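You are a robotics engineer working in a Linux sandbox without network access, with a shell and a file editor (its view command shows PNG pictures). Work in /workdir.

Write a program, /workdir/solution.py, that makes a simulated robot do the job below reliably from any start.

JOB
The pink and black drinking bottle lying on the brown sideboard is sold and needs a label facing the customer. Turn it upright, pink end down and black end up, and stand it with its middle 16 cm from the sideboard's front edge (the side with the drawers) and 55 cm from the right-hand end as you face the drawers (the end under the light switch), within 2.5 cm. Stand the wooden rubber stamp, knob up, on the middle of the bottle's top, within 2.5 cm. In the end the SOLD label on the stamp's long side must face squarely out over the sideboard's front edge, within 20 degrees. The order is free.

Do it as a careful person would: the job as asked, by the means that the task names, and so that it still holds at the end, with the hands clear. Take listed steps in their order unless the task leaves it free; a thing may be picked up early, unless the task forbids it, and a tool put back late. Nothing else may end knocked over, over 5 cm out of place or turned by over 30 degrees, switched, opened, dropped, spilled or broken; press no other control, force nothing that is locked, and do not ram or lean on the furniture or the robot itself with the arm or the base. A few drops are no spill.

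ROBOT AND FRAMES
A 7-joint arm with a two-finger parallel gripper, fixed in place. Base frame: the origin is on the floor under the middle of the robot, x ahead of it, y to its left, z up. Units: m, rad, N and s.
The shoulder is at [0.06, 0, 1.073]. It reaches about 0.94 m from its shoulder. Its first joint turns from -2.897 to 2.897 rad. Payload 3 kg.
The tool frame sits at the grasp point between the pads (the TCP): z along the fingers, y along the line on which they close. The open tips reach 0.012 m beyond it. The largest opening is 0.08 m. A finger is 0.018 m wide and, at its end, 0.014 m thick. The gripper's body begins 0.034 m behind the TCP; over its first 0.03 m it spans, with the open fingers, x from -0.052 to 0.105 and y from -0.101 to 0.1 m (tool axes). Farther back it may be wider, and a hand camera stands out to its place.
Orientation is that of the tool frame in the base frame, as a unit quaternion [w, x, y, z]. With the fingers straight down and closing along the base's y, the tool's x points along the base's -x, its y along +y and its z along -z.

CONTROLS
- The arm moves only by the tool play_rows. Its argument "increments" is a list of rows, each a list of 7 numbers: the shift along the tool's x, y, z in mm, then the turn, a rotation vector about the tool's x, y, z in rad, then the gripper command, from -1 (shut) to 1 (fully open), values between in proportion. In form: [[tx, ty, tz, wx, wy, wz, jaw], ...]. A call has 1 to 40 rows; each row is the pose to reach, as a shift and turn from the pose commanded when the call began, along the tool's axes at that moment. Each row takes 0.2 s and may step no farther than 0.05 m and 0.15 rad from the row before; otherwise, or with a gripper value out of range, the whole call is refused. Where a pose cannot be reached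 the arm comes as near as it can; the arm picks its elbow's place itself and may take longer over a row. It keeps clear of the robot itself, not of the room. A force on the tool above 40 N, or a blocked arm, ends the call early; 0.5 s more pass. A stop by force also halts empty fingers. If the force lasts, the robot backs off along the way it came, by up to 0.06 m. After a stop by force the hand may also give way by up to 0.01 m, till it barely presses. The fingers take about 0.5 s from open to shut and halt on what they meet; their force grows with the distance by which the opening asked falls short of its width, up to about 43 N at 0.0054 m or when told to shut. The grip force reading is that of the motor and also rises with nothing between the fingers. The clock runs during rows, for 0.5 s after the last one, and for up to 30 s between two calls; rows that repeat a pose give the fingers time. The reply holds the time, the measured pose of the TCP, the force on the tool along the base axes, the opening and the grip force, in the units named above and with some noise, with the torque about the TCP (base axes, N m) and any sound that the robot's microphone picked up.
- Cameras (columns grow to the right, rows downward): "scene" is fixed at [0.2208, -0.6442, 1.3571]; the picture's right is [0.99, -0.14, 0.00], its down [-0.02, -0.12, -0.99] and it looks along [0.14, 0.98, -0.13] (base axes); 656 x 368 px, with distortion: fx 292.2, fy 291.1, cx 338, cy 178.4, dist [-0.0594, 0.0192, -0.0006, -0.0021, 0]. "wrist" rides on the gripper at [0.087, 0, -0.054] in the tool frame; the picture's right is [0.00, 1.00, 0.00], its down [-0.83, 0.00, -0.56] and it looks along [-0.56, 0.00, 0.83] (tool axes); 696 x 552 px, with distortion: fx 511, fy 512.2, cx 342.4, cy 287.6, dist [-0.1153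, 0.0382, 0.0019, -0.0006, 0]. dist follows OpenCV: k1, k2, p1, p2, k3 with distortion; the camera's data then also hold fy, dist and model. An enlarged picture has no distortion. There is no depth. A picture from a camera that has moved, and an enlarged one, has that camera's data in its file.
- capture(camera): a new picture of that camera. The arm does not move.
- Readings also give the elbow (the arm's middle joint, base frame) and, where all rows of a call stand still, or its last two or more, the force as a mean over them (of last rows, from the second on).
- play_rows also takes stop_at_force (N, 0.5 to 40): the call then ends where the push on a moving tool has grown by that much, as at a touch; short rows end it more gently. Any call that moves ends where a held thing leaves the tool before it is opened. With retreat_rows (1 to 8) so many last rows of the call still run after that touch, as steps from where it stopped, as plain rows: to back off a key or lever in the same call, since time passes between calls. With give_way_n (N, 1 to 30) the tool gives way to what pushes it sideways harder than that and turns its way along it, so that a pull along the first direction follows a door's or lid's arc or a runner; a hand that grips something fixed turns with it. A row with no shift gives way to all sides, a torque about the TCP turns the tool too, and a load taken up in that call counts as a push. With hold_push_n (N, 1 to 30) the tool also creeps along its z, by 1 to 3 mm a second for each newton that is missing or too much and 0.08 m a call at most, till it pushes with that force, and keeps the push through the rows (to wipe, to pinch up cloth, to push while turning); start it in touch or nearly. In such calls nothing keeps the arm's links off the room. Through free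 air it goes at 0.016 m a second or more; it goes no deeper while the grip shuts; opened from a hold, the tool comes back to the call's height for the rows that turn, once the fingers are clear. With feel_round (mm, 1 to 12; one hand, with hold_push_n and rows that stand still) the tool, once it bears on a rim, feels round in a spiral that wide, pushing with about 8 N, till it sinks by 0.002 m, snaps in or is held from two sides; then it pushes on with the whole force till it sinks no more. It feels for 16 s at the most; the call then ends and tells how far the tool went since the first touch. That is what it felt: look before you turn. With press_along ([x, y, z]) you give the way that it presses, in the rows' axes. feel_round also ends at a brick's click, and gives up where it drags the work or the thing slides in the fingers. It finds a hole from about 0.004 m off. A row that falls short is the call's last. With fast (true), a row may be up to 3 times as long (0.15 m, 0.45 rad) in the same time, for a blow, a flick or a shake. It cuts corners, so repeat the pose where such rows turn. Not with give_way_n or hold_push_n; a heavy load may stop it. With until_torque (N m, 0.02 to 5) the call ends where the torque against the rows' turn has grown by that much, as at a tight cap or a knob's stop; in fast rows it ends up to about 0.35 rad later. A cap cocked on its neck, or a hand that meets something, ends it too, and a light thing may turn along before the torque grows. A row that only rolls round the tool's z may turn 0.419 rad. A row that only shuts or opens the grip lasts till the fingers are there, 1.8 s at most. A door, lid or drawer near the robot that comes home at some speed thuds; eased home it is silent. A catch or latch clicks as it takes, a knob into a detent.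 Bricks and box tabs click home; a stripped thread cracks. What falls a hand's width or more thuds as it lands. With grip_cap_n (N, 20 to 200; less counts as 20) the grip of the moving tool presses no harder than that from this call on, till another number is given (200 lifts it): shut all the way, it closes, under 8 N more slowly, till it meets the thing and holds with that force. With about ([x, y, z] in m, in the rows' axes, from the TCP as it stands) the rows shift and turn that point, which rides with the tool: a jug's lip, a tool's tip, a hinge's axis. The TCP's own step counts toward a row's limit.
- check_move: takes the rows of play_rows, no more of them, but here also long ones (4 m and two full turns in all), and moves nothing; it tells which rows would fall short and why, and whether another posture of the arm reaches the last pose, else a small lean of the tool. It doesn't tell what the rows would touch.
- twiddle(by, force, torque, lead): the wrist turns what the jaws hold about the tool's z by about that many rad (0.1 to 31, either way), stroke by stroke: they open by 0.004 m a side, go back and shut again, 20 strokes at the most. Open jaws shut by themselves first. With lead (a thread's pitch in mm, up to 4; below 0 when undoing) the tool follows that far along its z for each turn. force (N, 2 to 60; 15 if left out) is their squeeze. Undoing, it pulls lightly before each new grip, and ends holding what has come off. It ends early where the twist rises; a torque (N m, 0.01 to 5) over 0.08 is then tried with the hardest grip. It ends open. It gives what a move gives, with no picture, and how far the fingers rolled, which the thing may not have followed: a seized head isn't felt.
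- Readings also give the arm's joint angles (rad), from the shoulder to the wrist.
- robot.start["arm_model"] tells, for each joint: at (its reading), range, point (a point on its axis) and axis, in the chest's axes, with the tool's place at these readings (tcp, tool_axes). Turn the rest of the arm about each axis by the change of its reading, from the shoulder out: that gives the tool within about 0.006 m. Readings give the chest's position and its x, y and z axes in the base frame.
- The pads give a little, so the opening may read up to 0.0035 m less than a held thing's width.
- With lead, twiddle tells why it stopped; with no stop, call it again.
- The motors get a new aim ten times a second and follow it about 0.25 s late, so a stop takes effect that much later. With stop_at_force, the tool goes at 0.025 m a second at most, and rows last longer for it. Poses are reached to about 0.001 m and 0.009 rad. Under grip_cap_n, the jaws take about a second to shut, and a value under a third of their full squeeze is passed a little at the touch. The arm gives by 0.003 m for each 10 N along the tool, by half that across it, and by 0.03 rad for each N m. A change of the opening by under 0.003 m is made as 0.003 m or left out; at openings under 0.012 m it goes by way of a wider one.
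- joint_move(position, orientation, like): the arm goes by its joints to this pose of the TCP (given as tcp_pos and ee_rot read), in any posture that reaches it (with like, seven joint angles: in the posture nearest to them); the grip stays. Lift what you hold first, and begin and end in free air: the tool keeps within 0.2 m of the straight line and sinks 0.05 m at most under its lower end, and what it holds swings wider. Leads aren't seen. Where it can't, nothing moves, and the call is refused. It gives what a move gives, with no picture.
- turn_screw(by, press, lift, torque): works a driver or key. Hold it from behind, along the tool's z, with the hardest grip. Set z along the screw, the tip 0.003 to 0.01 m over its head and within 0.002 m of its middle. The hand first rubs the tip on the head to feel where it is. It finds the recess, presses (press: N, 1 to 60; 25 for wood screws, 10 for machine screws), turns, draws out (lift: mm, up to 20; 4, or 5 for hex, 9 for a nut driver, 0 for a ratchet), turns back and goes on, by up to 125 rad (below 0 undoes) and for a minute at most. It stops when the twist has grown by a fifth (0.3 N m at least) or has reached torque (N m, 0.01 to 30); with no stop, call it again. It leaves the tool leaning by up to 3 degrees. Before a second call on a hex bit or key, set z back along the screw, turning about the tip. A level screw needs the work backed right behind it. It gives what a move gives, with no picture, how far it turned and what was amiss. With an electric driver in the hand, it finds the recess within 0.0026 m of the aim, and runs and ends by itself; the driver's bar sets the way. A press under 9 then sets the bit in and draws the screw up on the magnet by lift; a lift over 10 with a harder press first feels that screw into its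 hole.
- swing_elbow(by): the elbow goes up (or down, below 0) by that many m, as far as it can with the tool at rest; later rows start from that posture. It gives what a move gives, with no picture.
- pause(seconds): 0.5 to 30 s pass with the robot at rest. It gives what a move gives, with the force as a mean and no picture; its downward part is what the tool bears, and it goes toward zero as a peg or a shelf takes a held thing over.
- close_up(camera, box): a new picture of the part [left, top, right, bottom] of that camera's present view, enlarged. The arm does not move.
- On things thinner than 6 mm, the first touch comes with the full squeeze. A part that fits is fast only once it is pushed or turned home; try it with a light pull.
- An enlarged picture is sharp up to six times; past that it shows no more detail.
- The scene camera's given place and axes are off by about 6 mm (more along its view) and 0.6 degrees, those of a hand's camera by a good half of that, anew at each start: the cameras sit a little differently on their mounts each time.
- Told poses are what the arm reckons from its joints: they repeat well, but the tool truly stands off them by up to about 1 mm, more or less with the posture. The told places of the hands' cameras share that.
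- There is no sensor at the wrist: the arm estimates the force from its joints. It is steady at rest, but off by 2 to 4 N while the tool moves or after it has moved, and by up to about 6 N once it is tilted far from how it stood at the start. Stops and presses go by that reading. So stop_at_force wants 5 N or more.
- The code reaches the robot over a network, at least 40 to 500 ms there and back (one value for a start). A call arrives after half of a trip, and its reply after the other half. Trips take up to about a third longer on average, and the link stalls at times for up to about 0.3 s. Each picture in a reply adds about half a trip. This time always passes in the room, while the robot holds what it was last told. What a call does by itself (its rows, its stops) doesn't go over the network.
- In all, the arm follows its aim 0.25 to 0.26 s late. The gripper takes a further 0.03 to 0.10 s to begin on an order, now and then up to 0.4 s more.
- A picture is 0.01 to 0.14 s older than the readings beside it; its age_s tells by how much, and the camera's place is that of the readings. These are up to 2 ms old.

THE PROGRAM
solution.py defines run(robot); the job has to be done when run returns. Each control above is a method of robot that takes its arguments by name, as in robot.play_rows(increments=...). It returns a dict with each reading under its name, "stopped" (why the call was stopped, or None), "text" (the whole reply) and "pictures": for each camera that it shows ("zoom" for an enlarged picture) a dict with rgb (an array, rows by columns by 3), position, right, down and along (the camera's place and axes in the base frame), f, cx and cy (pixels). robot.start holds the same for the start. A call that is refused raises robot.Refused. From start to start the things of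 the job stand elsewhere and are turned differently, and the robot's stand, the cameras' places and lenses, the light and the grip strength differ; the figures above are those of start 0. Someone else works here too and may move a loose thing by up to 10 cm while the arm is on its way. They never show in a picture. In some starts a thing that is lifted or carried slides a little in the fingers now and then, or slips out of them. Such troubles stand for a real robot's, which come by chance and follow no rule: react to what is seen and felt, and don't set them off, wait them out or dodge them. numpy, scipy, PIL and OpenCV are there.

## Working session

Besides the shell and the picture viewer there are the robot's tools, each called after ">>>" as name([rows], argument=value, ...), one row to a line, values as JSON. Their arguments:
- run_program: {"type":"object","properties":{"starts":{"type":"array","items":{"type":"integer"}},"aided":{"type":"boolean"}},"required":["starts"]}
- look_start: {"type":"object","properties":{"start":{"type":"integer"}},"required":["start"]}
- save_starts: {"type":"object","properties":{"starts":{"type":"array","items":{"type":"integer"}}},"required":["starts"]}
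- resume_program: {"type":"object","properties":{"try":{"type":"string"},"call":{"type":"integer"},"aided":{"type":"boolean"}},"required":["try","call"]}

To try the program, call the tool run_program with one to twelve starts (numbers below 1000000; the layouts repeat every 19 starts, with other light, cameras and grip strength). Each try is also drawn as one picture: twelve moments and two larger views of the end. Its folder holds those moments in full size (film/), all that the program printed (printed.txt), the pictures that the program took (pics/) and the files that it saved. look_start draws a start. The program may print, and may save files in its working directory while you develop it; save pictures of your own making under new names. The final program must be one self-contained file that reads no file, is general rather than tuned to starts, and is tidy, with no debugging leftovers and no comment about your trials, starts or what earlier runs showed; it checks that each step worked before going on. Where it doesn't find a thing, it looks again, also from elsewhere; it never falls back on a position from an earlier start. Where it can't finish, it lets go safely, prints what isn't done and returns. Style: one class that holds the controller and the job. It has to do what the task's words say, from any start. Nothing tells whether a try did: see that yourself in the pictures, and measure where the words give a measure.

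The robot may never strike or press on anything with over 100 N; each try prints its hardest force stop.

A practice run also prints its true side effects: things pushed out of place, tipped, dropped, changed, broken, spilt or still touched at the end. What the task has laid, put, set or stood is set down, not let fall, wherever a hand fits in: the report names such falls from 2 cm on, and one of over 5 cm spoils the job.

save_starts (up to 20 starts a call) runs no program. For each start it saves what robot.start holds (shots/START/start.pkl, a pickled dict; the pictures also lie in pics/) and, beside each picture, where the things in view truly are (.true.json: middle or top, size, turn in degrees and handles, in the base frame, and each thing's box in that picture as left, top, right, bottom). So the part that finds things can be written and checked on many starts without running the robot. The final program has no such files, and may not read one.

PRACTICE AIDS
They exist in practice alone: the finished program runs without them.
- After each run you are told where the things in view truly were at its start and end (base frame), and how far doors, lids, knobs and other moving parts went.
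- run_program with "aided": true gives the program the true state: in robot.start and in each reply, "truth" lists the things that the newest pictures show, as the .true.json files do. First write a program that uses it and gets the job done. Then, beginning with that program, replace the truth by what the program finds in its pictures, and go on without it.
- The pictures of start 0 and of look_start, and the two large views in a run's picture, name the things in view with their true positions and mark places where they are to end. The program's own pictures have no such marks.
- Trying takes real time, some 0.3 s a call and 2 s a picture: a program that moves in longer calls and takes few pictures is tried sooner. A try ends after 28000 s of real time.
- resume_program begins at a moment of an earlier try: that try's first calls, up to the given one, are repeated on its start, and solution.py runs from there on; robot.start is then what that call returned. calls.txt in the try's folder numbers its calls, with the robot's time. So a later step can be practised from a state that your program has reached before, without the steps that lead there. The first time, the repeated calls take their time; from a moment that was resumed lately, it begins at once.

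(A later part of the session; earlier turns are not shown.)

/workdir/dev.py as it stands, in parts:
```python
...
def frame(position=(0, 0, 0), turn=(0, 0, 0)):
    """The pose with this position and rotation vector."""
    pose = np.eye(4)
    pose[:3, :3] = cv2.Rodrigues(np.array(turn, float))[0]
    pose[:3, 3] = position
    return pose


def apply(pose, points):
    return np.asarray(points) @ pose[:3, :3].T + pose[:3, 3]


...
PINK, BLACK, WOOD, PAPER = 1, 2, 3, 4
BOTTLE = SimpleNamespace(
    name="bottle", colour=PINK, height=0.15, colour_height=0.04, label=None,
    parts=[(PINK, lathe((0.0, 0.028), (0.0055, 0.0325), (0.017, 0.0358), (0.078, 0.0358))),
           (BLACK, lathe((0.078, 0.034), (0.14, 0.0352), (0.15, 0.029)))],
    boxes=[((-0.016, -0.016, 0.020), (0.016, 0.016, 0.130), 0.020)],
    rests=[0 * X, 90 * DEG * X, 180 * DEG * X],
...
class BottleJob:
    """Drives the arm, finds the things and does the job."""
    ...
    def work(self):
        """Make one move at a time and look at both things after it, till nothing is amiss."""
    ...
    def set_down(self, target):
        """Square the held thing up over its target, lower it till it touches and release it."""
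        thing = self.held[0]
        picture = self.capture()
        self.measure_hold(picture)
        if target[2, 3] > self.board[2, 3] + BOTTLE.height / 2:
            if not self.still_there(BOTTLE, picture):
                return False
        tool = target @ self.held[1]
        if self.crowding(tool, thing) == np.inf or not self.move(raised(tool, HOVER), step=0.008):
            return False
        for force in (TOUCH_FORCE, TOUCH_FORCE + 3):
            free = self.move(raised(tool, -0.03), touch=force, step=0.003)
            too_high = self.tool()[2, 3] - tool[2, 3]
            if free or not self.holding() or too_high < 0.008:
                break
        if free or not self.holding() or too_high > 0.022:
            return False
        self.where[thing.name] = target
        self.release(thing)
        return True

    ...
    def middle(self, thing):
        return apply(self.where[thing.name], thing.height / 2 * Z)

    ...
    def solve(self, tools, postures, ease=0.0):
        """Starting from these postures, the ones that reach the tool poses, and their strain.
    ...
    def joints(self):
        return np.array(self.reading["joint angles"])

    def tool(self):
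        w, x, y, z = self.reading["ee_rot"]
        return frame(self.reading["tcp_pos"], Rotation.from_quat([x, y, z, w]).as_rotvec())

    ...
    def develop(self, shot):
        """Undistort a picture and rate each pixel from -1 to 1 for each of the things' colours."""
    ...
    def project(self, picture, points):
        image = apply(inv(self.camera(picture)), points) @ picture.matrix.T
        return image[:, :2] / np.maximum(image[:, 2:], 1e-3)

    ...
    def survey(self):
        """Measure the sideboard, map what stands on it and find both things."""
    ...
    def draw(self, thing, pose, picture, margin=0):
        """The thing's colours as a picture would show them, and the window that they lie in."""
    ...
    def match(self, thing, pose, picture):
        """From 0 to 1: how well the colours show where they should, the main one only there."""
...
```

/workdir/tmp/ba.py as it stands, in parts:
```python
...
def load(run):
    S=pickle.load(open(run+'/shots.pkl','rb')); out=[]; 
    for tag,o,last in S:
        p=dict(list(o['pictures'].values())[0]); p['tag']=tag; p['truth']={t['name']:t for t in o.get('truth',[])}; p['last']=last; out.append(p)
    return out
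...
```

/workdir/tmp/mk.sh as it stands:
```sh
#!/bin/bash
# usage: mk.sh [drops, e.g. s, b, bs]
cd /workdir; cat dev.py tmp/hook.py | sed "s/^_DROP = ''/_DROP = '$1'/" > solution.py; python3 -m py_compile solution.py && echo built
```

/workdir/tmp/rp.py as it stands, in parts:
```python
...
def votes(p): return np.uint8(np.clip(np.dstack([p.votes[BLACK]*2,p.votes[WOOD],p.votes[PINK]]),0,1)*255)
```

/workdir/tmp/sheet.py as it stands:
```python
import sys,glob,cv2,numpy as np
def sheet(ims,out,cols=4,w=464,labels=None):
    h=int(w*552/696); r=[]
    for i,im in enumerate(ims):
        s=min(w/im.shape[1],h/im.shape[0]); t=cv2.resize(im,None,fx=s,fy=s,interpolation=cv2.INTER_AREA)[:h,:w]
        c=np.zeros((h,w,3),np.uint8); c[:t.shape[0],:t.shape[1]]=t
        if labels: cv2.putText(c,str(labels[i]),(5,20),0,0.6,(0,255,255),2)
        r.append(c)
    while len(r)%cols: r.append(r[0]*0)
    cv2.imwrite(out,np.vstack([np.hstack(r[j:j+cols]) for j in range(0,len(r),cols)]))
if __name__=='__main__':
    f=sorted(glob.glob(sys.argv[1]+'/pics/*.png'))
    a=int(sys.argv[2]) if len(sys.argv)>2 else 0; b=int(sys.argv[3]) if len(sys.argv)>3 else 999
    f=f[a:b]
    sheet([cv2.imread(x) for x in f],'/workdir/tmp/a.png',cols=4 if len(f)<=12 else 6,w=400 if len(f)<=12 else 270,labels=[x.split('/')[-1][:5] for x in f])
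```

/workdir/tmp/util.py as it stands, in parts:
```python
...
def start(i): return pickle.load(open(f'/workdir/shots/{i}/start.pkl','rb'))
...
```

View /workdir/runs/019_start109/film.png

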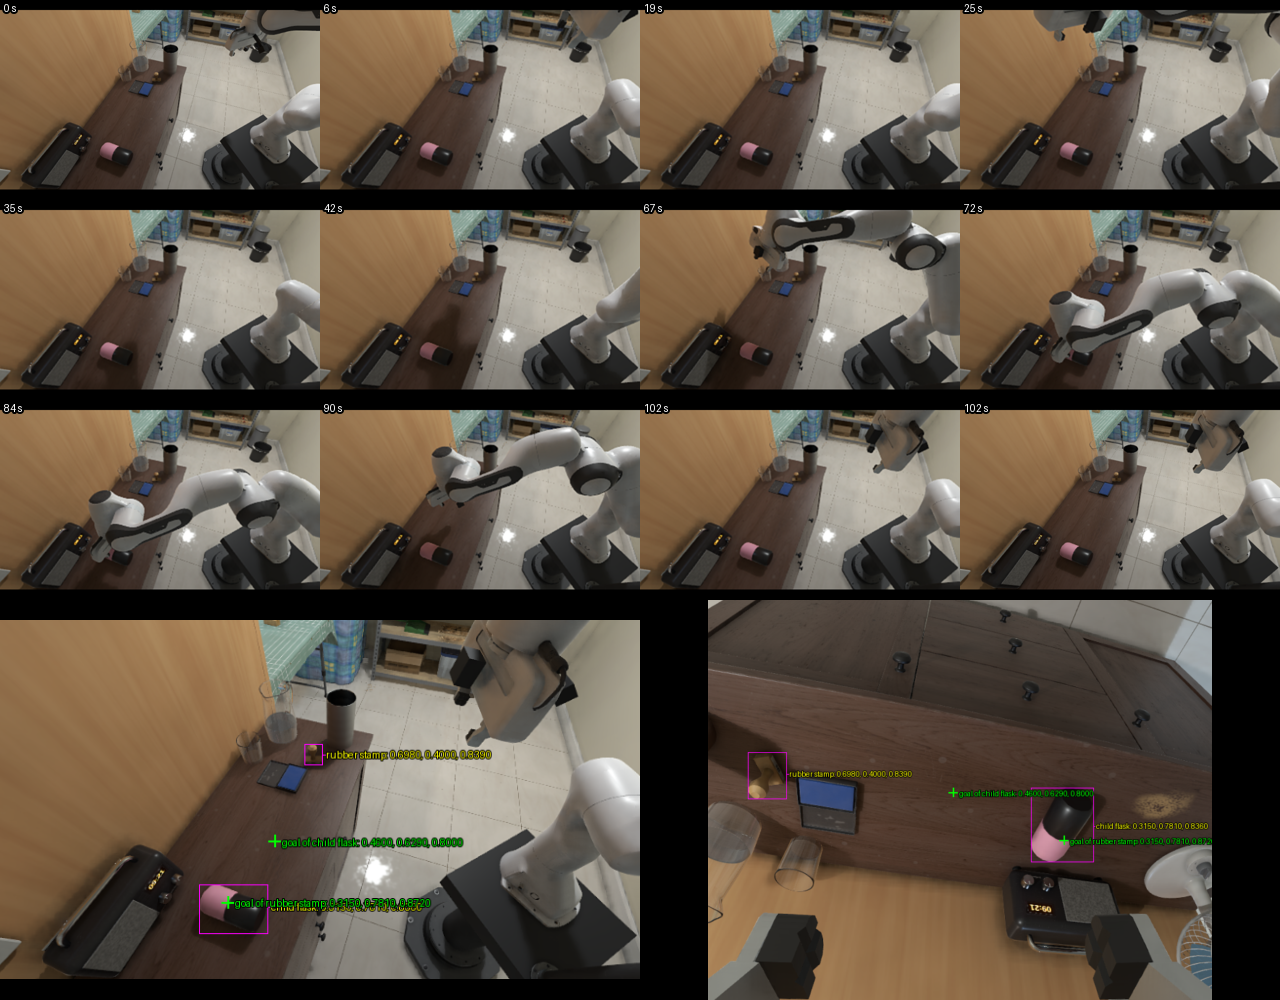

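```bash
cd /workdir && ls runs/019_start109 runs/019_start109/pics | head -80; cat runs/019_start109/calls.txt | cut -c1-160; cat tmp/rp.py; cat tmp/hook.py
```

```text
runs/019_start109:
calls.txt
film
film.png
pics
printed.txt
solution.py

runs/019_start109/pics:
000_scene.json
000_scene.png
000_wrist.json
000_wrist.png
003_wrist.json
003_wrist.png
007_wrist.json
007_wrist.png
009_wrist.json
009_wrist.png
011_wrist.json
011_wrist.png
014_wrist.json
014_wrist.png
016_wrist.json
016_wrist.png
018_wrist.json
018_wrist.png
027_wrist.json
027_wrist.png
031_wrist.json
031_wrist.png
033_wrist.json
033_wrist.png
036_wrist.json
036_wrist.png
043_wrist.json
043_wrist.png
054_wrist.json
054_wrist.png
058_wrist.json
058_wrist.png
063_wrist.json
063_wrist.png
065_wrist.json
065_wrist.png
069_wrist.json
069_wrist.png
073_wrist.json
073_wrist.png
1 1.6 s play_rows
2 3.0 s joint_move
3 3.1 s capture
4 4.8 s joint_move
5 6.2 s joint_move
6 6.3 s capture
7 8.1 s joint_move
8 8.2 s capture
9 9.9 s joint_move
10 10.0 s capture
11 11.7 s joint_move
12 11.8 s capture
13 13.5 s joint_move
14 13.6 s capture
15 15.3 s joint_move
16 15.4 s capture
17 18.6 s joint_move
18 20.2 s joint_move
19 21.8 s joint_move
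20 23.3 s joint_move
21 24.9 s joint_move
22 26.4 s joint_move
23 26.5 s capture
24 28.8 s joint_move
25 30.1 s joint_move
26 30.2 s capture
27 31.9 s joint_move
28 32.0 s capture
29 33.6 s joint_move
30 35.1 s joint_move
31 35.2 s capture
32 37.1 s joint_move
33 38.7 s joint_move
34 40.2 s joint_move
35 41.8 s joint_move
36 41.9 s capture
37 60.6 s play_rows
38 62.2 s joint_move
39 63.7 s joint_move
40 65.2 s joint_move
41 66.8 s joint_move
42 68.5 s joint_move
43 70.0 s joint_move
44 71.7 s joint_move
45 71.8 s capture
46 72.8 s play_rows
47 76.5 s play_rows
48 76.6 s capture
49 77.7 s play_rows
50 80.1 s play_rows
51 81.3 s play_rows
52 84.1 s capture
53 86.9 s capture
54 90.1 s joint_move
55 91.7 s joint_move
56 91.9 s capture
57 94.6 s joint_move
58 96.1 s joint_move
59 96.3 s capture
60 100.5 s joint_move
61 102.1 s joint_move
import sys,pickle,time,importlib,glob; sys.path.insert(0,'/workdir'); sys.path.insert(0,'/workdir/tmp')
from dev import *
from sheet import sheet
np.set_printoptions(suppress=True,linewidth=200)
U=np.array([1,-1,0])/2**.5;V=np.array([1,1,0])/2**.5
class Fake:
    Refused=ValueError
    def __init__(s,start): s.start=start
def replay(run,state=True,upto=45):
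    st,calls=pickle.load(open('/workdir/runs/'+run+'/rec.pkl','rb')); j=BottleJob(Fake(st)); P=[]; T={t['name']:t for t in st.get('truth',[])}
    for i,(n,kw,o) in enumerate(calls):
        if o is None: continue
        T.update({t['name']:t for t in o.get('truth',[])})
        if n=='capture':
            if len(P)>=upto: break
            s=o['pictures']['wrist']; p=j.develop(s); p.call=i+1; p.truth=dict(T); p.reading=j.reading; p.shot=s
            p.rgb=cv2.undistort(np.asarray(s['rgb']),p.matrix,np.array(s['dist'])); P.append(p)
        elif n!='check_move' and 'tcp_pos' in o: j.reading=o
    if state:
        j.mount,j.board,j.depth,j.clutter,j.where=pickle.load(open('/workdir/runs/'+run+'/state.pkl','rb'))
        for p in P: j.blank_wall(p)
    return j,P
def votes(p): return np.uint8(np.clip(np.dstack([p.votes[BLACK]*2,p.votes[WOOD],p.votes[PINK]]),0,1)*255)


# ---- development logging
_DROP = ''
MOST_MOVES = 13
import pickle as _pk, time as _tm, traceback as _tb
class _Rec:
    def __init__(s, r, log):
        s.r, s.start, s.Refused, s.calls, s.log = r, r.start, r.Refused, [], log
        s.truth = {t['name']: t for t in r.start.get('truth', [])}; s.n = 0; s.t = 0; s.npic = 0
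    def __getattr__(s, name):
        def f(**kw):
            try:
                o = getattr(s.r, name)(**kw)
            except s.Refused as e:
                s.log('   REFUSED', name, e); s.calls.append((name, kw, None)); raise
            s.calls.append((name, kw, o)); s.n += 1; s.t = o.get('time', s.t)
            s.truth.update({t['name']: t for t in o.get('truth', [])})
            if name == 'capture': s.npic += 1
            if name == 'joint_move' and np.abs(np.array(o['joint angles']) - kw['like']).max() > 0.15: s.log('   OFFPOSTURE', np.round(kw['like'], 2), np.round(o['joint angles'], 2))
            if o.get('stopped') or (name == 'play_rows' and 'out of reach' in o['text']):
                s.log('   stop', o.get('stopped'), 'reach' if 'out of reach' in o['text'] else '', np.round(o['tcp_pos'], 4), o['force'])
            if name == 'check_move' and 'every row' not in o['text']: s.log('   check:', o['text'][:260].replace('\n', ' '))
            if 'thud' in o.get('text', ''): s.log('   THUD')
            return o
        return f
def _pose(j, th, P):
    m = apply(P, th.height / 2 * Z)
    return '%s %s tilt %.0f yaw %.0f' % (th.name, np.round(m, 3), angle(P[:3, 2], Z) / DEG, (bearing(P[:3, 1]) / DEG + 270) % 360 - 180)
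def _co(T): return np.round([angle(T[:3, 2], -Z) / DEG, 0, bearing(-T[:3, 0]) / DEG])
def run(robot, aided_print=True):
    out = open('log.txt', 'w'); depth = [0]
    def log(*a): print(*a, file=out, flush=True)
    rec = _Rec(robot, log); job = BottleJob(rec)
    def wrap(name):
        g = getattr(job, name)
        def f(*a, **k):
            t0 = _tm.process_time(); th = a[0] if a and hasattr(a[0], 'parts') else (job.held[0] if job.held else None)
            if name in ('transfer', 'inspect', 'search', 'rearrange', 'let_go', 'survey', 'pick', 'carry'): log(' ' * depth[0] + '>', name, th.name if th else '', 'call', rec.n, 'pic', rec.npic, 't', rec.t)
            g0 = job.held[1] if job.held else None
            depth[0] += 1
            try: r = g(*a, **k)
            finally: depth[0] -= 1
            x = ''
            if name == 'plan' and r:
                P = job.where[th.name]; x = 'grasp@%s pick %s place %s n %d %d' % (np.round(r.grasp[:3, 3], 3), _co(P @ r.grasp), _co(r.target @ r.grasp), len(r.approach), len(r.carry))
            elif name in ('recognise', 'sharpen', 'still_there') and th.name in job.where:
                x = _pose(job, th, job.where[th.name]); T = rec.truth.get({'bottle': 'child flask', 'stamp': 'rubber stamp'}[th.name])
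                if T: x += ' err %s truth tilt %s yaw %s' % (np.round((job.middle(th) - T['centre']) * 1000), T['tilt'], T['yaw'])
            elif name == 'measure_hold':
                d = inv(job.held[1]) @ g0; d = inv(g0) @ job.held[1]; x = 'shift %s turn %s w %s' % (np.round(d[:3, 3] * 1000, 1), np.round(turn_of(d) / DEG, 1), job.reading['grip_width'])
            elif name == 'survey':
                x = 'board %s %.1f depth %.3f clutter %d' % (np.round(job.board[:3, 3], 3), bearing(job.board[:3, 0]) / DEG, job.depth, len(job.clutter))
                _pk.dump((job.mount, job.board, job.depth, job.clutter, job.where), open('state.pkl', 'wb'))
            elif name in ('pick', 'set_down', 'carry'): x = 'w %s q %s' % (job.reading['grip_width'], np.round(job.reading['joint angles'], 2))
            if not (name in ('move', 'travel', 'follow') and r):
                log(' ' * depth[0] + '<', name, r if isinstance(r, (bool, np.bool_)) or r is None else '%.2f' % r if isinstance(r, float) else '', x, 'm%.2f' % job.last_match if name in ('recognise', 'sharpen', 'still_there', 'measure_hold') else '', 'pic', rec.npic, 'cpu %.1f' % (_tm.process_time() - t0))
            return r
        setattr(job, name, f)
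    for name in 'survey transfer plan pick carry set_down measure_hold release let_go inspect search rearrange recognise sharpen still_there move travel follow'.split(): wrap(name)
    match = job.match; job.last_match = 0
    def m(*a): job.last_match = match(*a); return job.last_match
    if _DROP: _inject(job, rec, log)
    job.match = m
    try: job.run()
    except Exception: log(_tb.format_exc()); print(_tb.format_exc()[-600:])
    finally:
        log('END t', rec.t, 'calls', rec.n, 'pics', rec.npic, 'cpu', _tm.process_time())
        _pk.dump((robot.start, rec.calls), open('rec.pkl', 'wb'))

def _inject(job, rec, log):
    """practice only: open the fingers in mid-carry"""
    rng = np.random.default_rng(int(abs(rec.start['pictures']['wrist']['rgb'].astype(float).sum())) % 2 ** 31)
    todo = list(_DROP); follow = job.follow
    def f(path):
        if job.held and todo and job.held[0].name[0] == todo[0]:
            todo.pop(0); P = job.between(job.joints(), path, 0.05); k = int(rng.uniform(0.15, 0.95) * len(P))
            follow([p for p in P[:k + 1][::-4][::-1]])
            T = job.tool(); T2 = T @ frame(turn=rng.normal(0, 0.15, 3) * (1, 1, 0))
            job.move(T2); log('   INJECT at', np.round(T[:3, 3], 3))
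            job.set_opening(0.08); job.set_opening(0.08); job.set_opening(0.0)
            return False
        return follow(path)
    job.follow = f
```

```bash
cd /workdir && tmp/mk.sh
```

```text
built
```

>>> run_program(starts=[109], aided=true)

```text
start 109: the program ran to its end; ended at 150 s after 102 calls; force stops 0; side effects: none; picture: runs/020_start109/film.png
truly, at the start (base frame, m): child flask middle [0.315, 0.781, 0.836], turned 135.0 degrees; sideboard top top [0.421, 0.747, 0.8], turned -45.0 degrees; rubber stamp middle [0.698, 0.4, 0.839], turned -115.0 degrees
truly, at the end (base frame, m): child flask middle [0.456, 0.627, 0.875], turned 111.0 degrees; sideboard top top [0.421, 0.747, 0.8], turned -45.0 degrees; rubber stamp middle [0.457, 0.63, 0.989], turned -45.0 degrees
truly, parts that move: radio tuning knob turns from 0 (shut) to 270 (open) degrees: 0 at the start, 0 to 0 on the way, 0 at the end; radio volume knob turns from 0 (shut) to 270 (open) degrees: 0 at the start, 0 to 0 on the way, 0 at the end; top sideboard drawer slides from 0 (shut) to 328 (open) mm: 0 at the start, 0 to 0 on the way, 0 at the end; right sideboard door turns from 0 (shut) to 108 (open) degrees: 0 at the start, 0 to 0 on the way, 0 at the end
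```

```bash
cd /workdir && cat runs/020_start109/log.txt | cut -c1-200; cat runs/019_start109/pics/058_wrist.json; python3 - <<'EOF'
import cv2, numpy as np
ims=[cv2.imread(f'/workdir/runs/019_start109/pics/{n}_wrist.png') for n in ('054','058','063','065','069','073')]
ims=[cv2.resize(i,None,fx=0.65,fy=0.65,interpolation=cv2.INTER_AREA) for i in ims]
cv2.imwrite('/workdir/tmp/v.png',np.vstack([np.hstack(ims[:3]),np.hstack(ims[3:])]))
EOF
```

```text
> survey  call 0 pic 0 t 0
 < recognise 1.29 bottle [0.314 0.781 0.834] tilt 90 yaw 134 err [-1.  0. -2.] truth tilt 90 yaw 135.0 m0.63 pic 12 cpu 0.4
 < recognise 1.41 stamp [0.698 0.398 0.837] tilt 0 yaw -115 err [ 0. -2. -2.] truth tilt 0 yaw -115.0 m0.54 pic 12 cpu 1.7
< survey None board [0.733 0.125 0.798] -45.0 depth 0.438 clutter 14493  pic 12 cpu 16.4
> transfer bottle call 36 pic 12 t 42.0
 < plan  grasp@[0.    0.003 0.127] pick [  45.    0. -136.] place [ 45.   0. 120.] n 1 3  pic 12 cpu 1.2
 > pick bottle call 36 pic 12 t 42.0
  < still_there True bottle [0.314 0.783 0.834] tilt 90 yaw 135 err [-1.  2. -2.] truth tilt 90 yaw 135.0 m0.76 pic 13 cpu 0.1
  < still_there True bottle [0.316 0.784 0.834] tilt 90 yaw 134 err [ 1.  2. -2.] truth tilt 90 yaw 135.0 m0.95 pic 14 cpu 0.1
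 < pick True w 0.071 q [ 1.34  0.86 -0.1   1.52 -1.38  0.29 -1.37]  pic 14 cpu 0.2
 > carry bottle call 46 pic 14 t 67.9
   < measure_hold None shift [-2.1 -0.  -1.8] turn [ 0.1  0.5 -0.3] w 0.0708 m0.94 pic 15 cpu 0.1
   stop stopped in row 13: the force on the tool changed by as much as was asked; the commanded pose now lies on the row's line, as far along as the tool got  [0.4587 0.6239 0.9294] [3.9, -0.9, -1.0]
   < move False   pic 15 cpu 0.0
   < release None   pic 15 cpu 0.0
  < set_down True w 0.08 q [ 0.65  0.55  0.18  1.65  0.87  0.91 -1.84]  pic 15 cpu 0.2
 < carry True w 0.08 q [ 0.65  0.55  0.18  1.65  0.87  0.91 -1.84]  pic 15 cpu 0.5
< transfer True   pic 15 cpu 1.9
> inspect bottle call 59 pic 15 t 86.7
 < recognise 0.40 bottle [0.455 0.629 0.873] tilt 0 yaw -168 err [-1.  2. -2.] truth tilt 0 yaw 111.0 m0.65 pic 16 cpu 0.2
 < sharpen False bottle [0.455 0.629 0.873] tilt 0 yaw -168 err [-1.  2. -2.] truth tilt 0 yaw 111.0 m0.90 pic 16 cpu 0.0
 < recognise 0.63 bottle [0.457 0.628 0.873] tilt 0 yaw -166 err [ 1.  1. -2.] truth tilt 0 yaw 111.0 m0.59 pic 17 cpu 0.2
 < sharpen True bottle [0.456 0.629 0.873] tilt 0 yaw -164 err [ 0.  2. -2.] truth tilt 0 yaw 111.0 m0.75 pic 17 cpu 0.2
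< inspect None   pic 17 cpu 1.8
> inspect stamp call 65 pic 17 t 93.7
 < recognise 0.38 stamp [0.699 0.397 0.837] tilt 0 yaw -116 err [ 1. -3. -2.] truth tilt 0 yaw -115.0 m0.59 pic 18 cpu 0.4
 < sharpen False stamp [0.699 0.397 0.837] tilt 0 yaw -116 err [ 1. -3. -2.] truth tilt 0 yaw -115.0 m0.88 pic 18 cpu 0.0
 < recognise 0.76 stamp [0.698 0.397 0.837] tilt 0 yaw -115 err [-0. -3. -2.] truth tilt 0 yaw -115.0 m0.61 pic 19 cpu 0.4
 < sharpen True stamp [0.698 0.397 0.837] tilt 0 yaw -115 err [ 0. -3. -2.] truth tilt 0 yaw -115.0 m0.90 pic 19 cpu 0.2
< inspect None   pic 19 cpu 2.2
> transfer stamp call 71 pic 19 t 101.9
 < plan  grasp@[0.    0.    0.047] pick [  0.   0. -40.] place [ 0.  0. 30.] n 1 3  pic 19 cpu 2.8
 > pick stamp call 71 pic 19 t 101.9
  < still_there True stamp [0.697 0.397 0.837] tilt 0 yaw -115 err [-1. -3. -2.] truth tilt 0 yaw -115.0 m0.94 pic 20 cpu 0.1
  < still_there True stamp [0.698 0.397 0.837] tilt 0 yaw -115 err [ 0. -3. -2.] truth tilt 0 yaw -115.0 m0.96 pic 21 cpu 0.1
 < pick True w 0.025 q [ 0.64  0.91 -0.11  1.27  0.11  0.96  1.2 ]  pic 21 cpu 0.3
 > carry stamp call 78 pic 21 t 113.8
   < measure_hold None shift [-3.5  0.9  1.1] turn [-0.4  1.3 -2.1] w 0.0252 m0.84 pic 22 cpu 0.1
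   < still_there True bottle [0.456 0.629 0.873] tilt 0 yaw -164 err [ 0.  2. -2.] truth tilt 0 yaw 111.0 m0.69 pic 22 cpu 0.0
   stop stopped in row 13: the force on the tool changed by as much as was asked; the commanded pose now lies on the row's line, as far along as the tool got  [0.4593 0.6321 0.9953] [2.3, -1.5, 0.5]
   < move False   pic 22 cpu 0.0
   < release None   pic 22 cpu 0.0
  < set_down True w 0.0498 q [ 1.01  0.73 -0.01  1.    0.02  1.43  0.43]  pic 22 cpu 0.2
 < carry True w 0.0498 q [ 1.01  0.73 -0.01  1.    0.02  1.43  0.43]  pic 22 cpu 0.5
< transfer True   pic 22 cpu 3.6
> inspect bottle call 88 pic 22 t 128.6
 < recognise 0.33 bottle [0.459 0.627 0.873] tilt 0 yaw -157 err [ 3.  0. -2.] truth tilt 0 yaw 111.0 m0.62 pic 23 cpu 0.2
 < sharpen False bottle [0.459 0.627 0.873] tilt 0 yaw -157 err [ 3.  0. -2.] truth tilt 0 yaw 111.0 m0.83 pic 23 cpu 0.0
 < recognise 0.67 bottle [0.457 0.629 0.873] tilt 0 yaw -150 err [ 1.  2. -2.] truth tilt 0 yaw 111.0 m0.63 pic 24 cpu 0.2
 < sharpen True bottle [0.458 0.628 0.873] tilt 0 yaw -147 err [ 2.  1. -2.] truth tilt 0 yaw 111.0 m0.85 pic 24 cpu 0.2
< inspect None   pic 24 cpu 1.9
> inspect stamp call 94 pic 24 t 136.2
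 < recognise 0.46 stamp [0.458 0.629 0.987] tilt 0 yaw -45 err [ 1. -1. -2.] truth tilt 0 yaw -45.0 m0.63 pic 25 cpu 0.8
 < sharpen False stamp [0.458 0.629 0.987] tilt 0 yaw -45 err [ 1. -1. -2.] truth tilt 0 yaw -45.0 m0.96 pic 25 cpu 0.0
 < recognise 0.89 stamp [0.458 0.628 0.987] tilt 0 yaw -43 err [ 1. -2. -2.] truth tilt 0 yaw -45.0 m0.65 pic 26 cpu 1.1
 < sharpen True stamp [0.458 0.628 0.987] tilt 0 yaw -44 err [ 1. -2. -2.] truth tilt 0 yaw -45.0 m0.95 pic 26 cpu 0.3
< inspect None   pic 26 cpu 3.2
END t 149.5 calls 102 pics 26 cpu 31.945864476
{"position": [0.2611, 0.7102, 0.8892], "right": [-0.6699, 0.697, 0.2558], "down": [0.6971, 0.472, 0.5397], "along": [0.2554, 0.5399, -0.8021], "f": 511.0, "cx": 342.4, "cy": 287.6, "fy": 512.2, "dist": [-0.1153, 0.0382, 0.0019, -0.0006, 0], "model": "radial", "age_s": 0.024}
```

View /workdir/tmp/v.png

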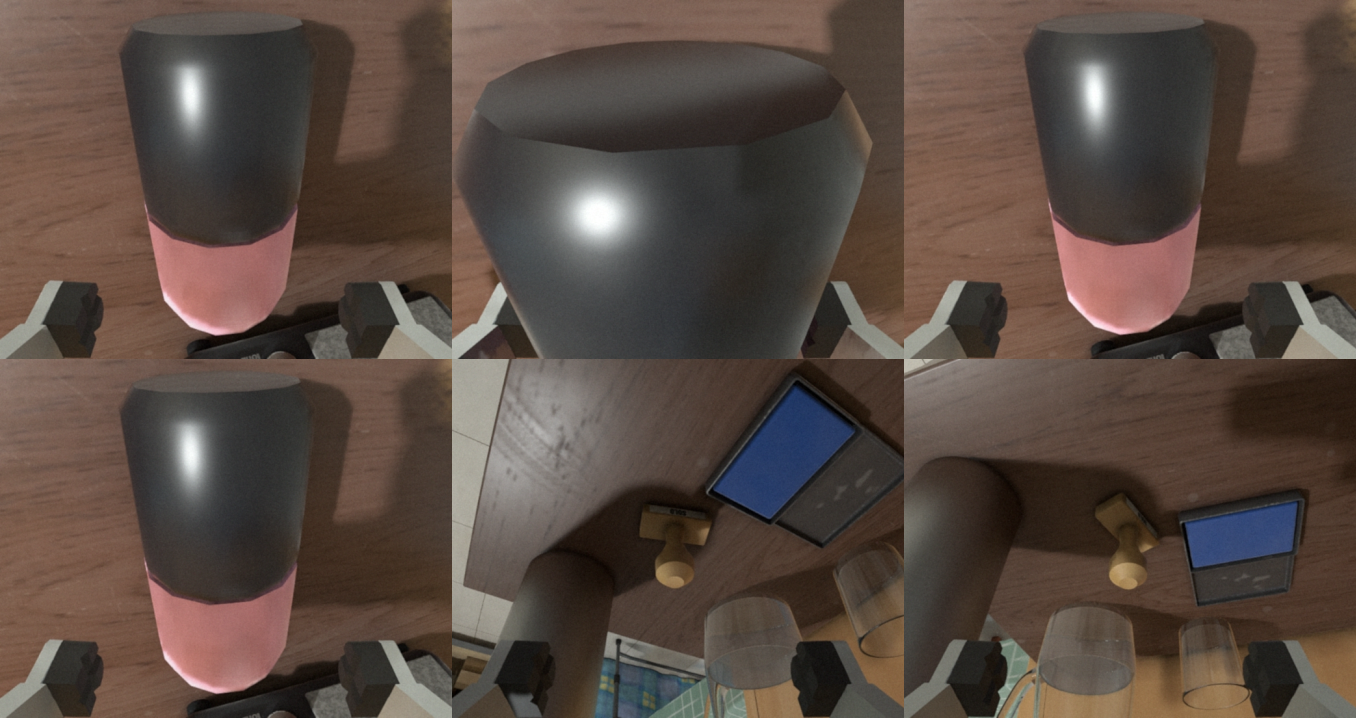

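```bash
cd /workdir && cat > tmp/sim.py <<'EOF'
"""replay an unaided run from its saved pictures with a kinematic stand-in for the robot"""
import sys,pickle,json,glob,time; sys.path.insert(0,'/workdir'); sys.path.insert(0,'/workdir/tmp')
import dev
from dev import *
np.set_printoptions(suppress=True,linewidth=200)
class Out(BaseException): pass
class Sim:
    Refused=ValueError
    def __init__(s,run,start):
        s.start=start; s.files=sorted(glob.glob(f'/workdir/runs/{run}/pics/*_wrist.png'))[1:]; s.k=0
        s.r=dict(start); s.j=None
        w=start['pictures']['wrist']; told=frame(w['position']); told[:3,:3]=np.c_[w['right'],w['down'],w['along']]
        q=start['ee_rot']; s.seat=inv(frame(start['tcp_pos'],Rotation.from_quat([*q[1:],q[0]]).as_rotvec()))@told
    def put(s,T,q):
        x,y,z,w=Rotation.from_matrix(T[:3,:3]).as_quat()
        s.r=dict(s.r,tcp_pos=list(T[:3,3]),ee_rot=[w,x,y,z],stopped=None); s.r['joint angles']=list(q); return s.r
    def joint_move(s,position,orientation,like):
        return s.put(frame(position,Rotation.from_quat([*orientation[1:],orientation[0]]).as_rotvec()),like)
    def play_rows(s,increments,**k):
        a=np.array(increments[-1]); T=s.j.tool()@frame(a[:3]/1000,a[3:6]); s.r=dict(s.r,grip_width=(a[6]+1)*0.04)
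        return s.put(T,s.j.solve([T],[s.j.joints()])[0][0])
    def capture(s,camera):
        if s.k>=len(s.files): raise Out
        f=s.files[s.k]; s.k+=1; d=json.load(open(f[:-3]+'json')); d['rgb']=cv2.imread(f)[...,::-1].copy()
        told=frame(d['position']); told[:3,:3]=np.c_[d['right'],d['down'],d['along']]
        T=told@inv(s.seat); off=norm(T[:3,3]-s.j.tool()[:3,3])
        if off>0.01: print('   (picture',s.k,'is off by %.3f)'%off)
        s.j.reading=s.put(T,s.j.solve([T],[s.j.joints()])[0][0]); s.shot=d
        return {'pictures':{'wrist':d}}
def make(run,start):
    r=Sim(run,start); j=BottleJob(r); r.j=j; return r,j
EOF
cat > tmp/t5.py <<'EOF'
from sim import *
st,_=pickle.load(open('/workdir/runs/020_start109/rec.pkl','rb')); _=None
r,j=make('019_start109',st)
j.survey(); print('survey',r.k,j.board[:3,3],j.depth,len(j.clutter),j.middle(BOTTLE),j.browns)
pickle.dump((j.mount,j.board,j.depth,j.clutter,j.where,j.browns,j.reading,r.k),open('/workdir/tmp/s109.pkl','wb'))
EOF
cd tmp && timeout 300 python3 t5.py
```

```text
survey 12 [0.73068127 0.1260065  0.79940324] 0.438 15067 [0.31362704 0.78119135 0.83520324] [(0.27, -0.02, 4.1), [np.float32(0.27580166), np.float32(0.00013464689), np.float32(3.8771603)], [np.float32(0.28406525), np.float32(-0.005928993), np.float32(4.0441914)], [np.float32(0.28995645), np.float32(-0.0029816926), np.float32(3.8734777)], [np.float32(0.28219688), np.float32(-0.008101851), np.float32(3.968689)], [np.float32(0.28878975), np.float32(-0.0047078133), np.float32(3.9607549)], [np.float32(0.2960825), np.float32(-0.0037174225), np.float32(3.9381726)], [np.float32(0.26677322), np.float32(-0.00356853), np.float32(4.0265503)], [np.float32(0.27136946), np.float32(-0.022057414), np.float32(3.8170402)], [np.float32(0.27493262), np.float32(-0.018536776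), np.float32(3.942626)], [np.float32(0.2770511), np.float32(-0.019302875), np.float32(3.9163418)], [np.float32(0.2843554), np.float32(-0.015473008), np.float32(3.928438)], [np.float32(0.2691555), np.float32(-0.0142765045), np.float32(4.0670953)]]
```

```bash
cd /workdir/tmp && cat > t6.py <<'EOF'
from sim import *
st,_=pickle.load(open('/workdir/runs/020_start109/rec.pkl','rb')); _=None
r,j=make('019_start109',st)
j.mount,j.board,j.depth,j.clutter,j.where,j.browns,j.reading,r.k=pickle.load(open('/workdir/tmp/s109.pkl','rb')); r.r=j.reading
pics=[]
def wrap(name):
    g=getattr(j,name)
    def f(*a,**k):
        o=g(*a,**k)
        if name=='capture': pics.append((o,r.shot,dict(j.where)))
        elif name=='match':
            if show[0]: print('    match %.2f'%o)
        else: print(name,getattr(a[0],'name',''),o if name not in('plan','route') else bool(o),np.round(j.middle(BOTTLE),4),np.round(j.where['bottle'][:3,2],3),'pic',r.k)
        return o
    setattr(j,name,f)
show=[0]
for n in 'capture still_there plan travel route sharpen recognise pick'.split(): wrap(n)
try: j.work()
except Out: print('out of pictures')
except Exception as e: print('EXC',e)
ims=[]
for p,s,w in pics[:3]:
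    v=np.uint8(np.clip(np.dstack([p.votes[BLACK]*2.5,p.votes[WOOD],p.votes[PINK]]),0,1)*255)
    c,win=j.draw(BOTTLE,w['bottle'],p); full=np.zeros(v.shape[:2],np.uint8); full[win]=c
    v[cv2.Canny(full*80,10,20)>0]=255; ims.append(cv2.resize(v,None,fx=.6,fy=.6)); print(j.match(BOTTLE,w['bottle'],p))
cv2.imwrite('v.png',np.hstack(ims))
d=apply(inv(j.where['bottle']),j.clutter); near=norm(d-np.clip(d,(0,0,0),(0,0,.15)),axis=1)<0.1; print(np.round(apply(inv(j.board),j.clutter[near]),3)[::max(1,near.sum()//40)],near.sum())
EOF
timeout 500 python3 t6.py | uniq -c | head -120
```

```text
      3 plan bottle False [0.3136 0.7812 0.8352] [-0.73  -0.684  0.   ] pic 12
      2 route  True [0.3136 0.7812 0.8352] [-0.73  -0.684  0.   ] pic 12
      1 plan bottle True [0.3136 0.7812 0.8352] [-0.73  -0.684  0.   ] pic 12
      1 still_there bottle True [0.3136 0.7812 0.8352] [-0.73  -0.684  0.   ] pic 13
      1 still_there bottle False [0.3136 0.7812 0.8352] [-0.73  -0.684  0.   ] pic 14
      1 pick bottle False [0.3136 0.7812 0.8352] [-0.73  -0.684  0.   ] pic 14
      1 route  False [0.3136 0.7812 0.8352] [-0.73  -0.684  0.   ] pic 14
      1 travel  False [0.3136 0.7812 0.8352] [-0.73  -0.684  0.   ] pic 14
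      1 route  False [0.3136 0.7812 0.8352] [-0.73  -0.684  0.   ] pic 14
      1 travel  False [0.3136 0.7812 0.8352] [-0.73  -0.684  0.   ] pic 14
      1 route  False [0.3136 0.7812 0.8352] [-0.73  -0.684  0.   ] pic 14
      1 travel  False [0.3136 0.7812 0.8352] [-0.73  -0.684  0.   ] pic 14
      1 route  False [0.3136 0.7812 0.8352] [-0.73  -0.684  0.   ] pic 14
      1 travel  False [0.3136 0.7812 0.8352] [-0.73  -0.684  0.   ] pic 14
      1 route  False [0.3136 0.7812 0.8352] [-0.73  -0.684  0.   ] pic 14
      1 travel  False [0.3136 0.7812 0.8352] [-0.73  -0.684  0.   ] pic 14
      1 route  False [0.3136 0.7812 0.8352] [-0.73  -0.684  0.   ] pic 14
      1 travel  False [0.3136 0.7812 0.8352] [-0.73  -0.684  0.   ] pic 14
      1 route  False [0.3136 0.7812 0.8352] [-0.73  -0.684  0.   ] pic 14
      1 travel  False [0.3136 0.7812 0.8352] [-0.73  -0.684  0.   ] pic 14
      1 route  False [0.3136 0.7812 0.8352] [-0.73  -0.684  0.   ] pic 14
      1 travel  False [0.3136 0.7812 0.8352] [-0.73  -0.684  0.   ] pic 14
      1 route  False [0.3136 0.7812 0.8352] [-0.73  -0.684  0.   ] pic 14
      1 travel  False [0.3136 0.7812 0.8352] [-0.73  -0.684  0.   ] pic 14
      1 route  False [0.3136 0.7812 0.8352] [-0.73  -0.684  0.   ] pic 14
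      1 travel  False [0.3136 0.7812 0.8352] [-0.73  -0.684  0.   ] pic 14
      1 route  False [0.3136 0.7812 0.8352] [-0.73  -0.684  0.   ] pic 14
      1 travel  False [0.3136 0.7812 0.8352] [-0.73  -0.684  0.   ] pic 14
      1 route  False [0.3136 0.7812 0.8352] [-0.73  -0.684  0.   ] pic 14
      1 travel  False [0.3136 0.7812 0.8352] [-0.73  -0.684  0.   ] pic 14
      1 recognise bottle 0.18691144986558927 [0.3152 0.7802 0.8352] [-0.704 -0.71   0.   ] pic 15
      1 sharpen bottle False [0.3152 0.7802 0.8352] [-0.704 -0.71   0.   ] pic 15
      1 route  False [0.3152 0.7802 0.8352] [-0.704 -0.71   0.   ] pic 15
      1 travel  False [0.3152 0.7802 0.8352] [-0.704 -0.71   0.   ] pic 15
      1 route  False [0.3152 0.7802 0.8352] [-0.704 -0.71   0.   ] pic 15
      1 travel  False [0.3152 0.7802 0.8352] [-0.704 -0.71   0.   ] pic 15
      1 route  False [0.3152 0.7802 0.8352] [-0.704 -0.71   0.   ] pic 15
      1 travel  False [0.3152 0.7802 0.8352] [-0.704 -0.71   0.   ] pic 15
      1 route  False [0.3152 0.7802 0.8352] [-0.704 -0.71   0.   ] pic 15
      1 travel  False [0.3152 0.7802 0.8352] [-0.704 -0.71   0.   ] pic 15
      1 route  False [0.3152 0.7802 0.8352] [-0.704 -0.71   0.   ] pic 15
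      1 travel  False [0.3152 0.7802 0.8352] [-0.704 -0.71   0.   ] pic 15
      1 route  False [0.3152 0.7802 0.8352] [-0.704 -0.71   0.   ] pic 15
      1 travel  False [0.3152 0.7802 0.8352] [-0.704 -0.71   0.   ] pic 15
      1 recognise bottle 0.39515860339724773 [0.3153 0.7802 0.8352] [-0.703 -0.711  0.   ] pic 16
      1 sharpen bottle True [0.3184 0.7859 0.8285] [-0.707 -0.707  0.007] pic 16
      1 route  True [0.3184 0.7859 0.8285] [-0.707 -0.707  0.007] pic 16
      1 travel  True [0.3184 0.7859 0.8285] [-0.707 -0.707  0.007] pic 16
      1 recognise stamp 0.4008401372618625 [0.3184 0.7859 0.8285] [-0.707 -0.707  0.007] pic 17
      1 sharpen stamp False [0.3184 0.7859 0.8285] [-0.707 -0.707  0.007] pic 17
      1 route  True [0.3184 0.7859 0.8285] [-0.707 -0.707  0.007] pic 17
      1 travel  True [0.3184 0.7859 0.8285] [-0.707 -0.707  0.007] pic 17
      1 recognise stamp 0.745294967916624 [0.3184 0.7859 0.8285] [-0.707 -0.707  0.007] pic 18
      1 sharpen stamp True [0.3184 0.7859 0.8285] [-0.707 -0.707  0.007] pic 18
      5 plan bottle False [0.3184 0.7859 0.8285] [-0.707 -0.707  0.007] pic 18
      1 EXC there is no safe way to take hold of them
      1 0.678858141104538
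      1 0.5652211755676266
      1 0.671318239780574
      1 [[-0.83   0.102  0.095]
      1  [-0.824  0.096  0.055]
      1  [-0.824  0.102  0.005]
      1  [-0.818  0.096  0.015]
      1  [-0.818  0.318  0.03 ]
      1  [-0.812  0.09   0.025]
      1  [-0.812  0.102  0.085]
      1  [-0.812  0.324  0.065]
      1  [-0.806  0.102  0.115]
      1  [-0.806  0.318  0.05 ]
      1  [-0.806  0.33   0.02 ]
      1  [-0.8    0.312  0.04 ]
      1  [-0.8    0.324  0.035]
      1  [-0.794  0.096  0.105]
      1  [-0.794  0.312  0.035]
      1  [-0.794  0.324  0.05 ]
      1  [-0.794  0.336  0.01 ]
      1  [-0.788  0.318  0.085]
      1  [-0.788  0.324  0.015]
      1  [-0.782  0.312  0.06 ]
      1  [-0.782  0.324  0.075]
      1  [-0.782  0.336  0.06 ]
      1  [-0.776  0.318  0.005]
      1  [-0.776  0.336  0.04 ]
      1  [-0.77   0.318  0.035]
      1  [-0.77   0.33   0.05 ]
      1  [-0.77   0.342  0.015]
      1  [-0.764  0.324  0.01 ]
      1  [-0.764  0.342  0.06 ]
      1  [-0.758  0.324  0.075]
      1  [-0.758  0.336  0.07 ]
      1  [-0.752  0.318  0.03 ]
      1  [-0.752  0.33   0.04 ]
      1  [-0.752  0.342  0.005]
      1  [-0.746  0.324  0.06 ]
      1  [-0.746  0.336  0.05 ]
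      1  [-0.74   0.318  0.01 ]
      1  [-0.74   0.336  0.06 ]
      1  [-0.734  0.33   0.025]
      1  [-0.728  0.324  0.05 ]
      1  [-0.728  0.336  0.005]] 644
```

View /workdir/tmp/v.png

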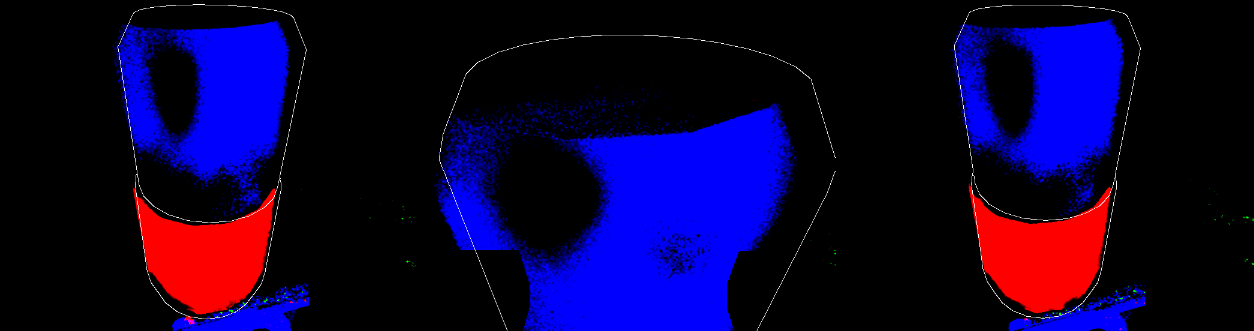

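```bash
cd /workdir && grep -h "still_there" runs/01[3-8]_*/log.txt runs/020*/log.txt | awk '{n=$4; r=$3; for(i=1;i<=NF;i++) if($i ~ /^m[01]\./) m=substr($i,2); print n,r,m}' | sort | awk '{k=$1" "$2; a[k]=a[k]" "$3} END{for(k in a) print k":"a[k]}' | cut -c1-700
cd tmp && cat > t7.py <<'EOF'
from sim import *
st,_=pickle.load(open('/workdir/runs/020_start109/rec.pkl','rb')); _=None
r,j=make('019_start109',st)
j.mount,j.board,j.depth,j.clutter,j.where,j.browns,j.reading,k=pickle.load(open('/workdir/tmp/s109.pkl','rb')); r.r=j.reading
b=apply(inv(j.board),j.clutter); ph=j.clutter[(b[:,0]<-0.7)&(b[:,0]>-0.95)&(b[:,1]<0.2)]
print(len(ph), apply(inv(j.board),ph).min(0), apply(inv(j.board),ph).max(0))
m2=pickle.load(open('/workdir/runs/020_start109/state.pkl','rb')); b2=apply(inv(m2[1]),m2[3]); print('020:',((b2[:,0]<-0.7)&(b2[:,0]>-0.95)&(b2[:,1]<0.2)).sum())
ims=[]
top=ph[ph[:,2].argmax()]
for i in range(1,12):
    f=r.files[i]; d=json.load(open(f[:-3]+'json')); d['rgb']=cv2.imread(f)[...,::-1].copy(); p=j.develop(d)
    im=cv2.undistort(d['rgb'],p.matrix,np.array(d['dist']))[...,::-1].copy()
    tops=np.array([q for q in ph if q[2]>=ph[(norm(ph[:,:2]-q[:2],axis=1)<1e-4),2].max()-1e-6])
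    c=j.project(p,[top])[0]
    if not(0<c[0]<696 and 0<c[1]<552): continue
    big=cv2.getRectSubPix(im,(150,150),tuple(map(float,c))); big=cv2.resize(big,None,fx=2,fy=2,interpolation=cv2.INTER_CUBIC); big=np.uint8(np.clip(big*1.6,0,255))
    for q in (j.project(p,tops)-c+75)*2: cv2.circle(big,tuple(np.int32(q).tolist()),1,(0,255,0),-1)
    ims.append(big)
while len(ims)%4: ims.append(ims[0]*0)
cv2.imwrite('v.png',np.vstack([np.hstack(ims[i:i+4]) for i in range(0,len(ims),4)]))
EOF
timeout 300 python3 t7.py
```

```text
bottle True: 0.61 0.62 0.65 0.65 0.67 0.68 0.68 0.68 0.69 0.69 0.70 0.70 0.71 0.72 0.74 0.76 0.76 0.76 0.77 0.77 0.77 0.78 0.78 0.78 0.78 0.79 0.79 0.80 0.80 0.80 0.80 0.81 0.81 0.82 0.82 0.82 0.82 0.82 0.83 0.83 0.83 0.83 0.83 0.83 0.83 0.83 0.83 0.83 0.84 0.84 0.84 0.84 0.84 0.84 0.84 0.84 0.84 0.84 0.85 0.85 0.85 0.85 0.85 0.86 0.86 0.86 0.86 0.86 0.86 0.87 0.87 0.87 0.87 0.87 0.87 0.87 0.87 0.87 0.88 0.88 0.88 0.88 0.88 0.88 0.88 0.89 0.89 0.89 0.90 0.90 0.90 0.90 0.91 0.91 0.92 0.92 0.93 0.93 0.93 0.93 0.94 0.94 0.94 0.94 0.94 0.94 0.95 0.95 0.95 0.95 0.95 0.95 0.95 0.95 0.95 0.95 0.96 0.96 0.96 0.96 0.96 0.96 0.96 0.96 0.96 0.96 0.96 0.96 0.96 0.96 0.96 0.96 0.97 0.97 0.97 0.97 0.97 0.
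bottle False: 0.00 0.00 0.00 0.00 0.00 0.00 0.00 0.00 0.00 0.00 0.00 0.00 0.00 0.00 0.00 0.00 0.00 0.00 0.00 0.00 0.00 0.00
stamp True: 0.59 0.67 0.70 0.73 0.77 0.79 0.80 0.80 0.80 0.80 0.80 0.80 0.80 0.80 0.80 0.80 0.80 0.80 0.82 0.82 0.83 0.83 0.85 0.86 0.87 0.88 0.89 0.89 0.89 0.89 0.89 0.89 0.90 0.90 0.90 0.90 0.90 0.90 0.90 0.90 0.90 0.90 0.90 0.90 0.90 0.90 0.90 0.90 0.90 0.90 0.90 0.90 0.90 0.90 0.90 0.90 0.90 0.90 0.90 0.90 0.90 0.90 0.90 0.90 0.90 0.90 0.90 0.90 0.91 0.91 0.91 0.91 0.91 0.91 0.91 0.91 0.91 0.91 0.91 0.91 0.91 0.92 0.92 0.92 0.92 0.92 0.92 0.92 0.93 0.93 0.93 0.93 0.93 0.93 0.93 0.93 0.93 0.93 0.93 0.93 0.93 0.93 0.93 0.93 0.93 0.93 0.93 0.93 0.93 0.93 0.93 0.93 0.93 0.93 0.93 0.93 0.93 0.93 0.94 0.94 0.94 0.94 0.94 0.94 0.94 0.94 0.94 0.94 0.94 0.94 0.94 0.94 0.94 0.94 0.94 0.94 0.94 0.9
stamp False: 0.58 0.58 0.58 0.59 0.59 0.59 0.59 0.59 0.59 0.59 0.60 0.74 0.74 0.75 0.75 0.75 0.75 0.75 0.75 0.77 0.78 0.79 0.79 0.80 0.80 0.80 0.80 0.80 0.80 0.81 0.81 0.81 0.81 0.81 0.81 0.81 0.81 0.81 0.81 0.82 0.82 0.82 0.82 0.82 0.82 0.82 0.83 0.83 0.84 0.84 0.84 0.85 0.85 0.85 0.85 0.85 0.85 0.85 0.85 0.85 0.85 0.85 0.86 0.86 0.86 0.86 0.86 0.86 0.86 0.86 0.86 0.86 0.87 0.87 0.90
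703 [-0.842 -0.     0.005] [-0.716  0.108  0.405]
020: 37
```

View /workdir/tmp/v.png

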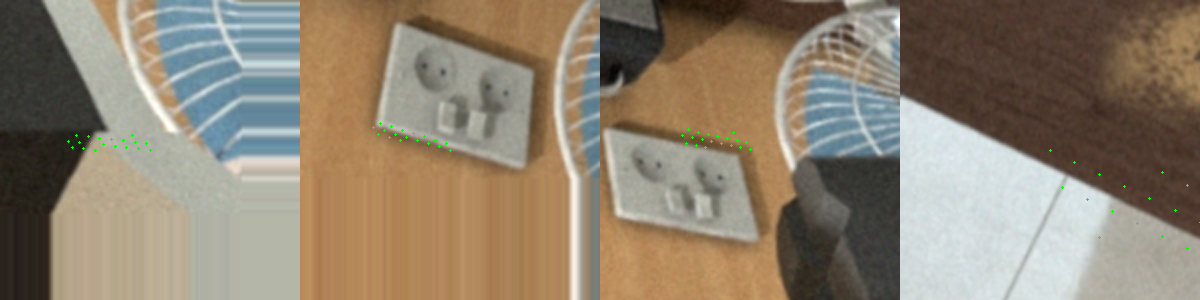

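```bash
cd /workdir/tmp && cat > t8.py <<'EOF'
import glob,pickle,numpy as np,cv2,sys
sys.path.insert(0,'/workdir')
from dev import *
fs=sorted(glob.glob('/workdir/runs/01[5-8]_*/state.pkl')+glob.glob('/workdir/runs/020_*/state.pkl'))+['/workdir/tmp/s109.pkl']
print(len(fs)); ims=[]
for f in fs:
    s=pickle.load(open(f,'rb')); b=apply(inv(s[1]),s[3]); H=np.zeros((76,236))
    i=np.rint((b[:,0]+1.37)/.006).astype(int).clip(0,235); k=np.rint(b[:,1]/.006).astype(int).clip(0,75); np.maximum.at(H,(75-k,i),b[:,2])
    im=cv2.applyColorMap(np.uint8(H/0.45*255),cv2.COLORMAP_TURBO); im[H==0]=0; im=cv2.copyMakeBorder(im,12,1,1,1,cv2.BORDER_CONSTANT,value=(70,70,70))
    cv2.putText(im,f.split('/')[-2],(2,10),0,0.35,(255,255,255)); ims.append(im)
while len(ims)%5: ims.append(ims[0]*0)
cv2.imwrite('v.png',np.vstack([np.hstack(ims[i:i+5]) for i in range(0,len(ims),5)]))
EOF
timeout 200 python3 t8.py
```

```text
31
```

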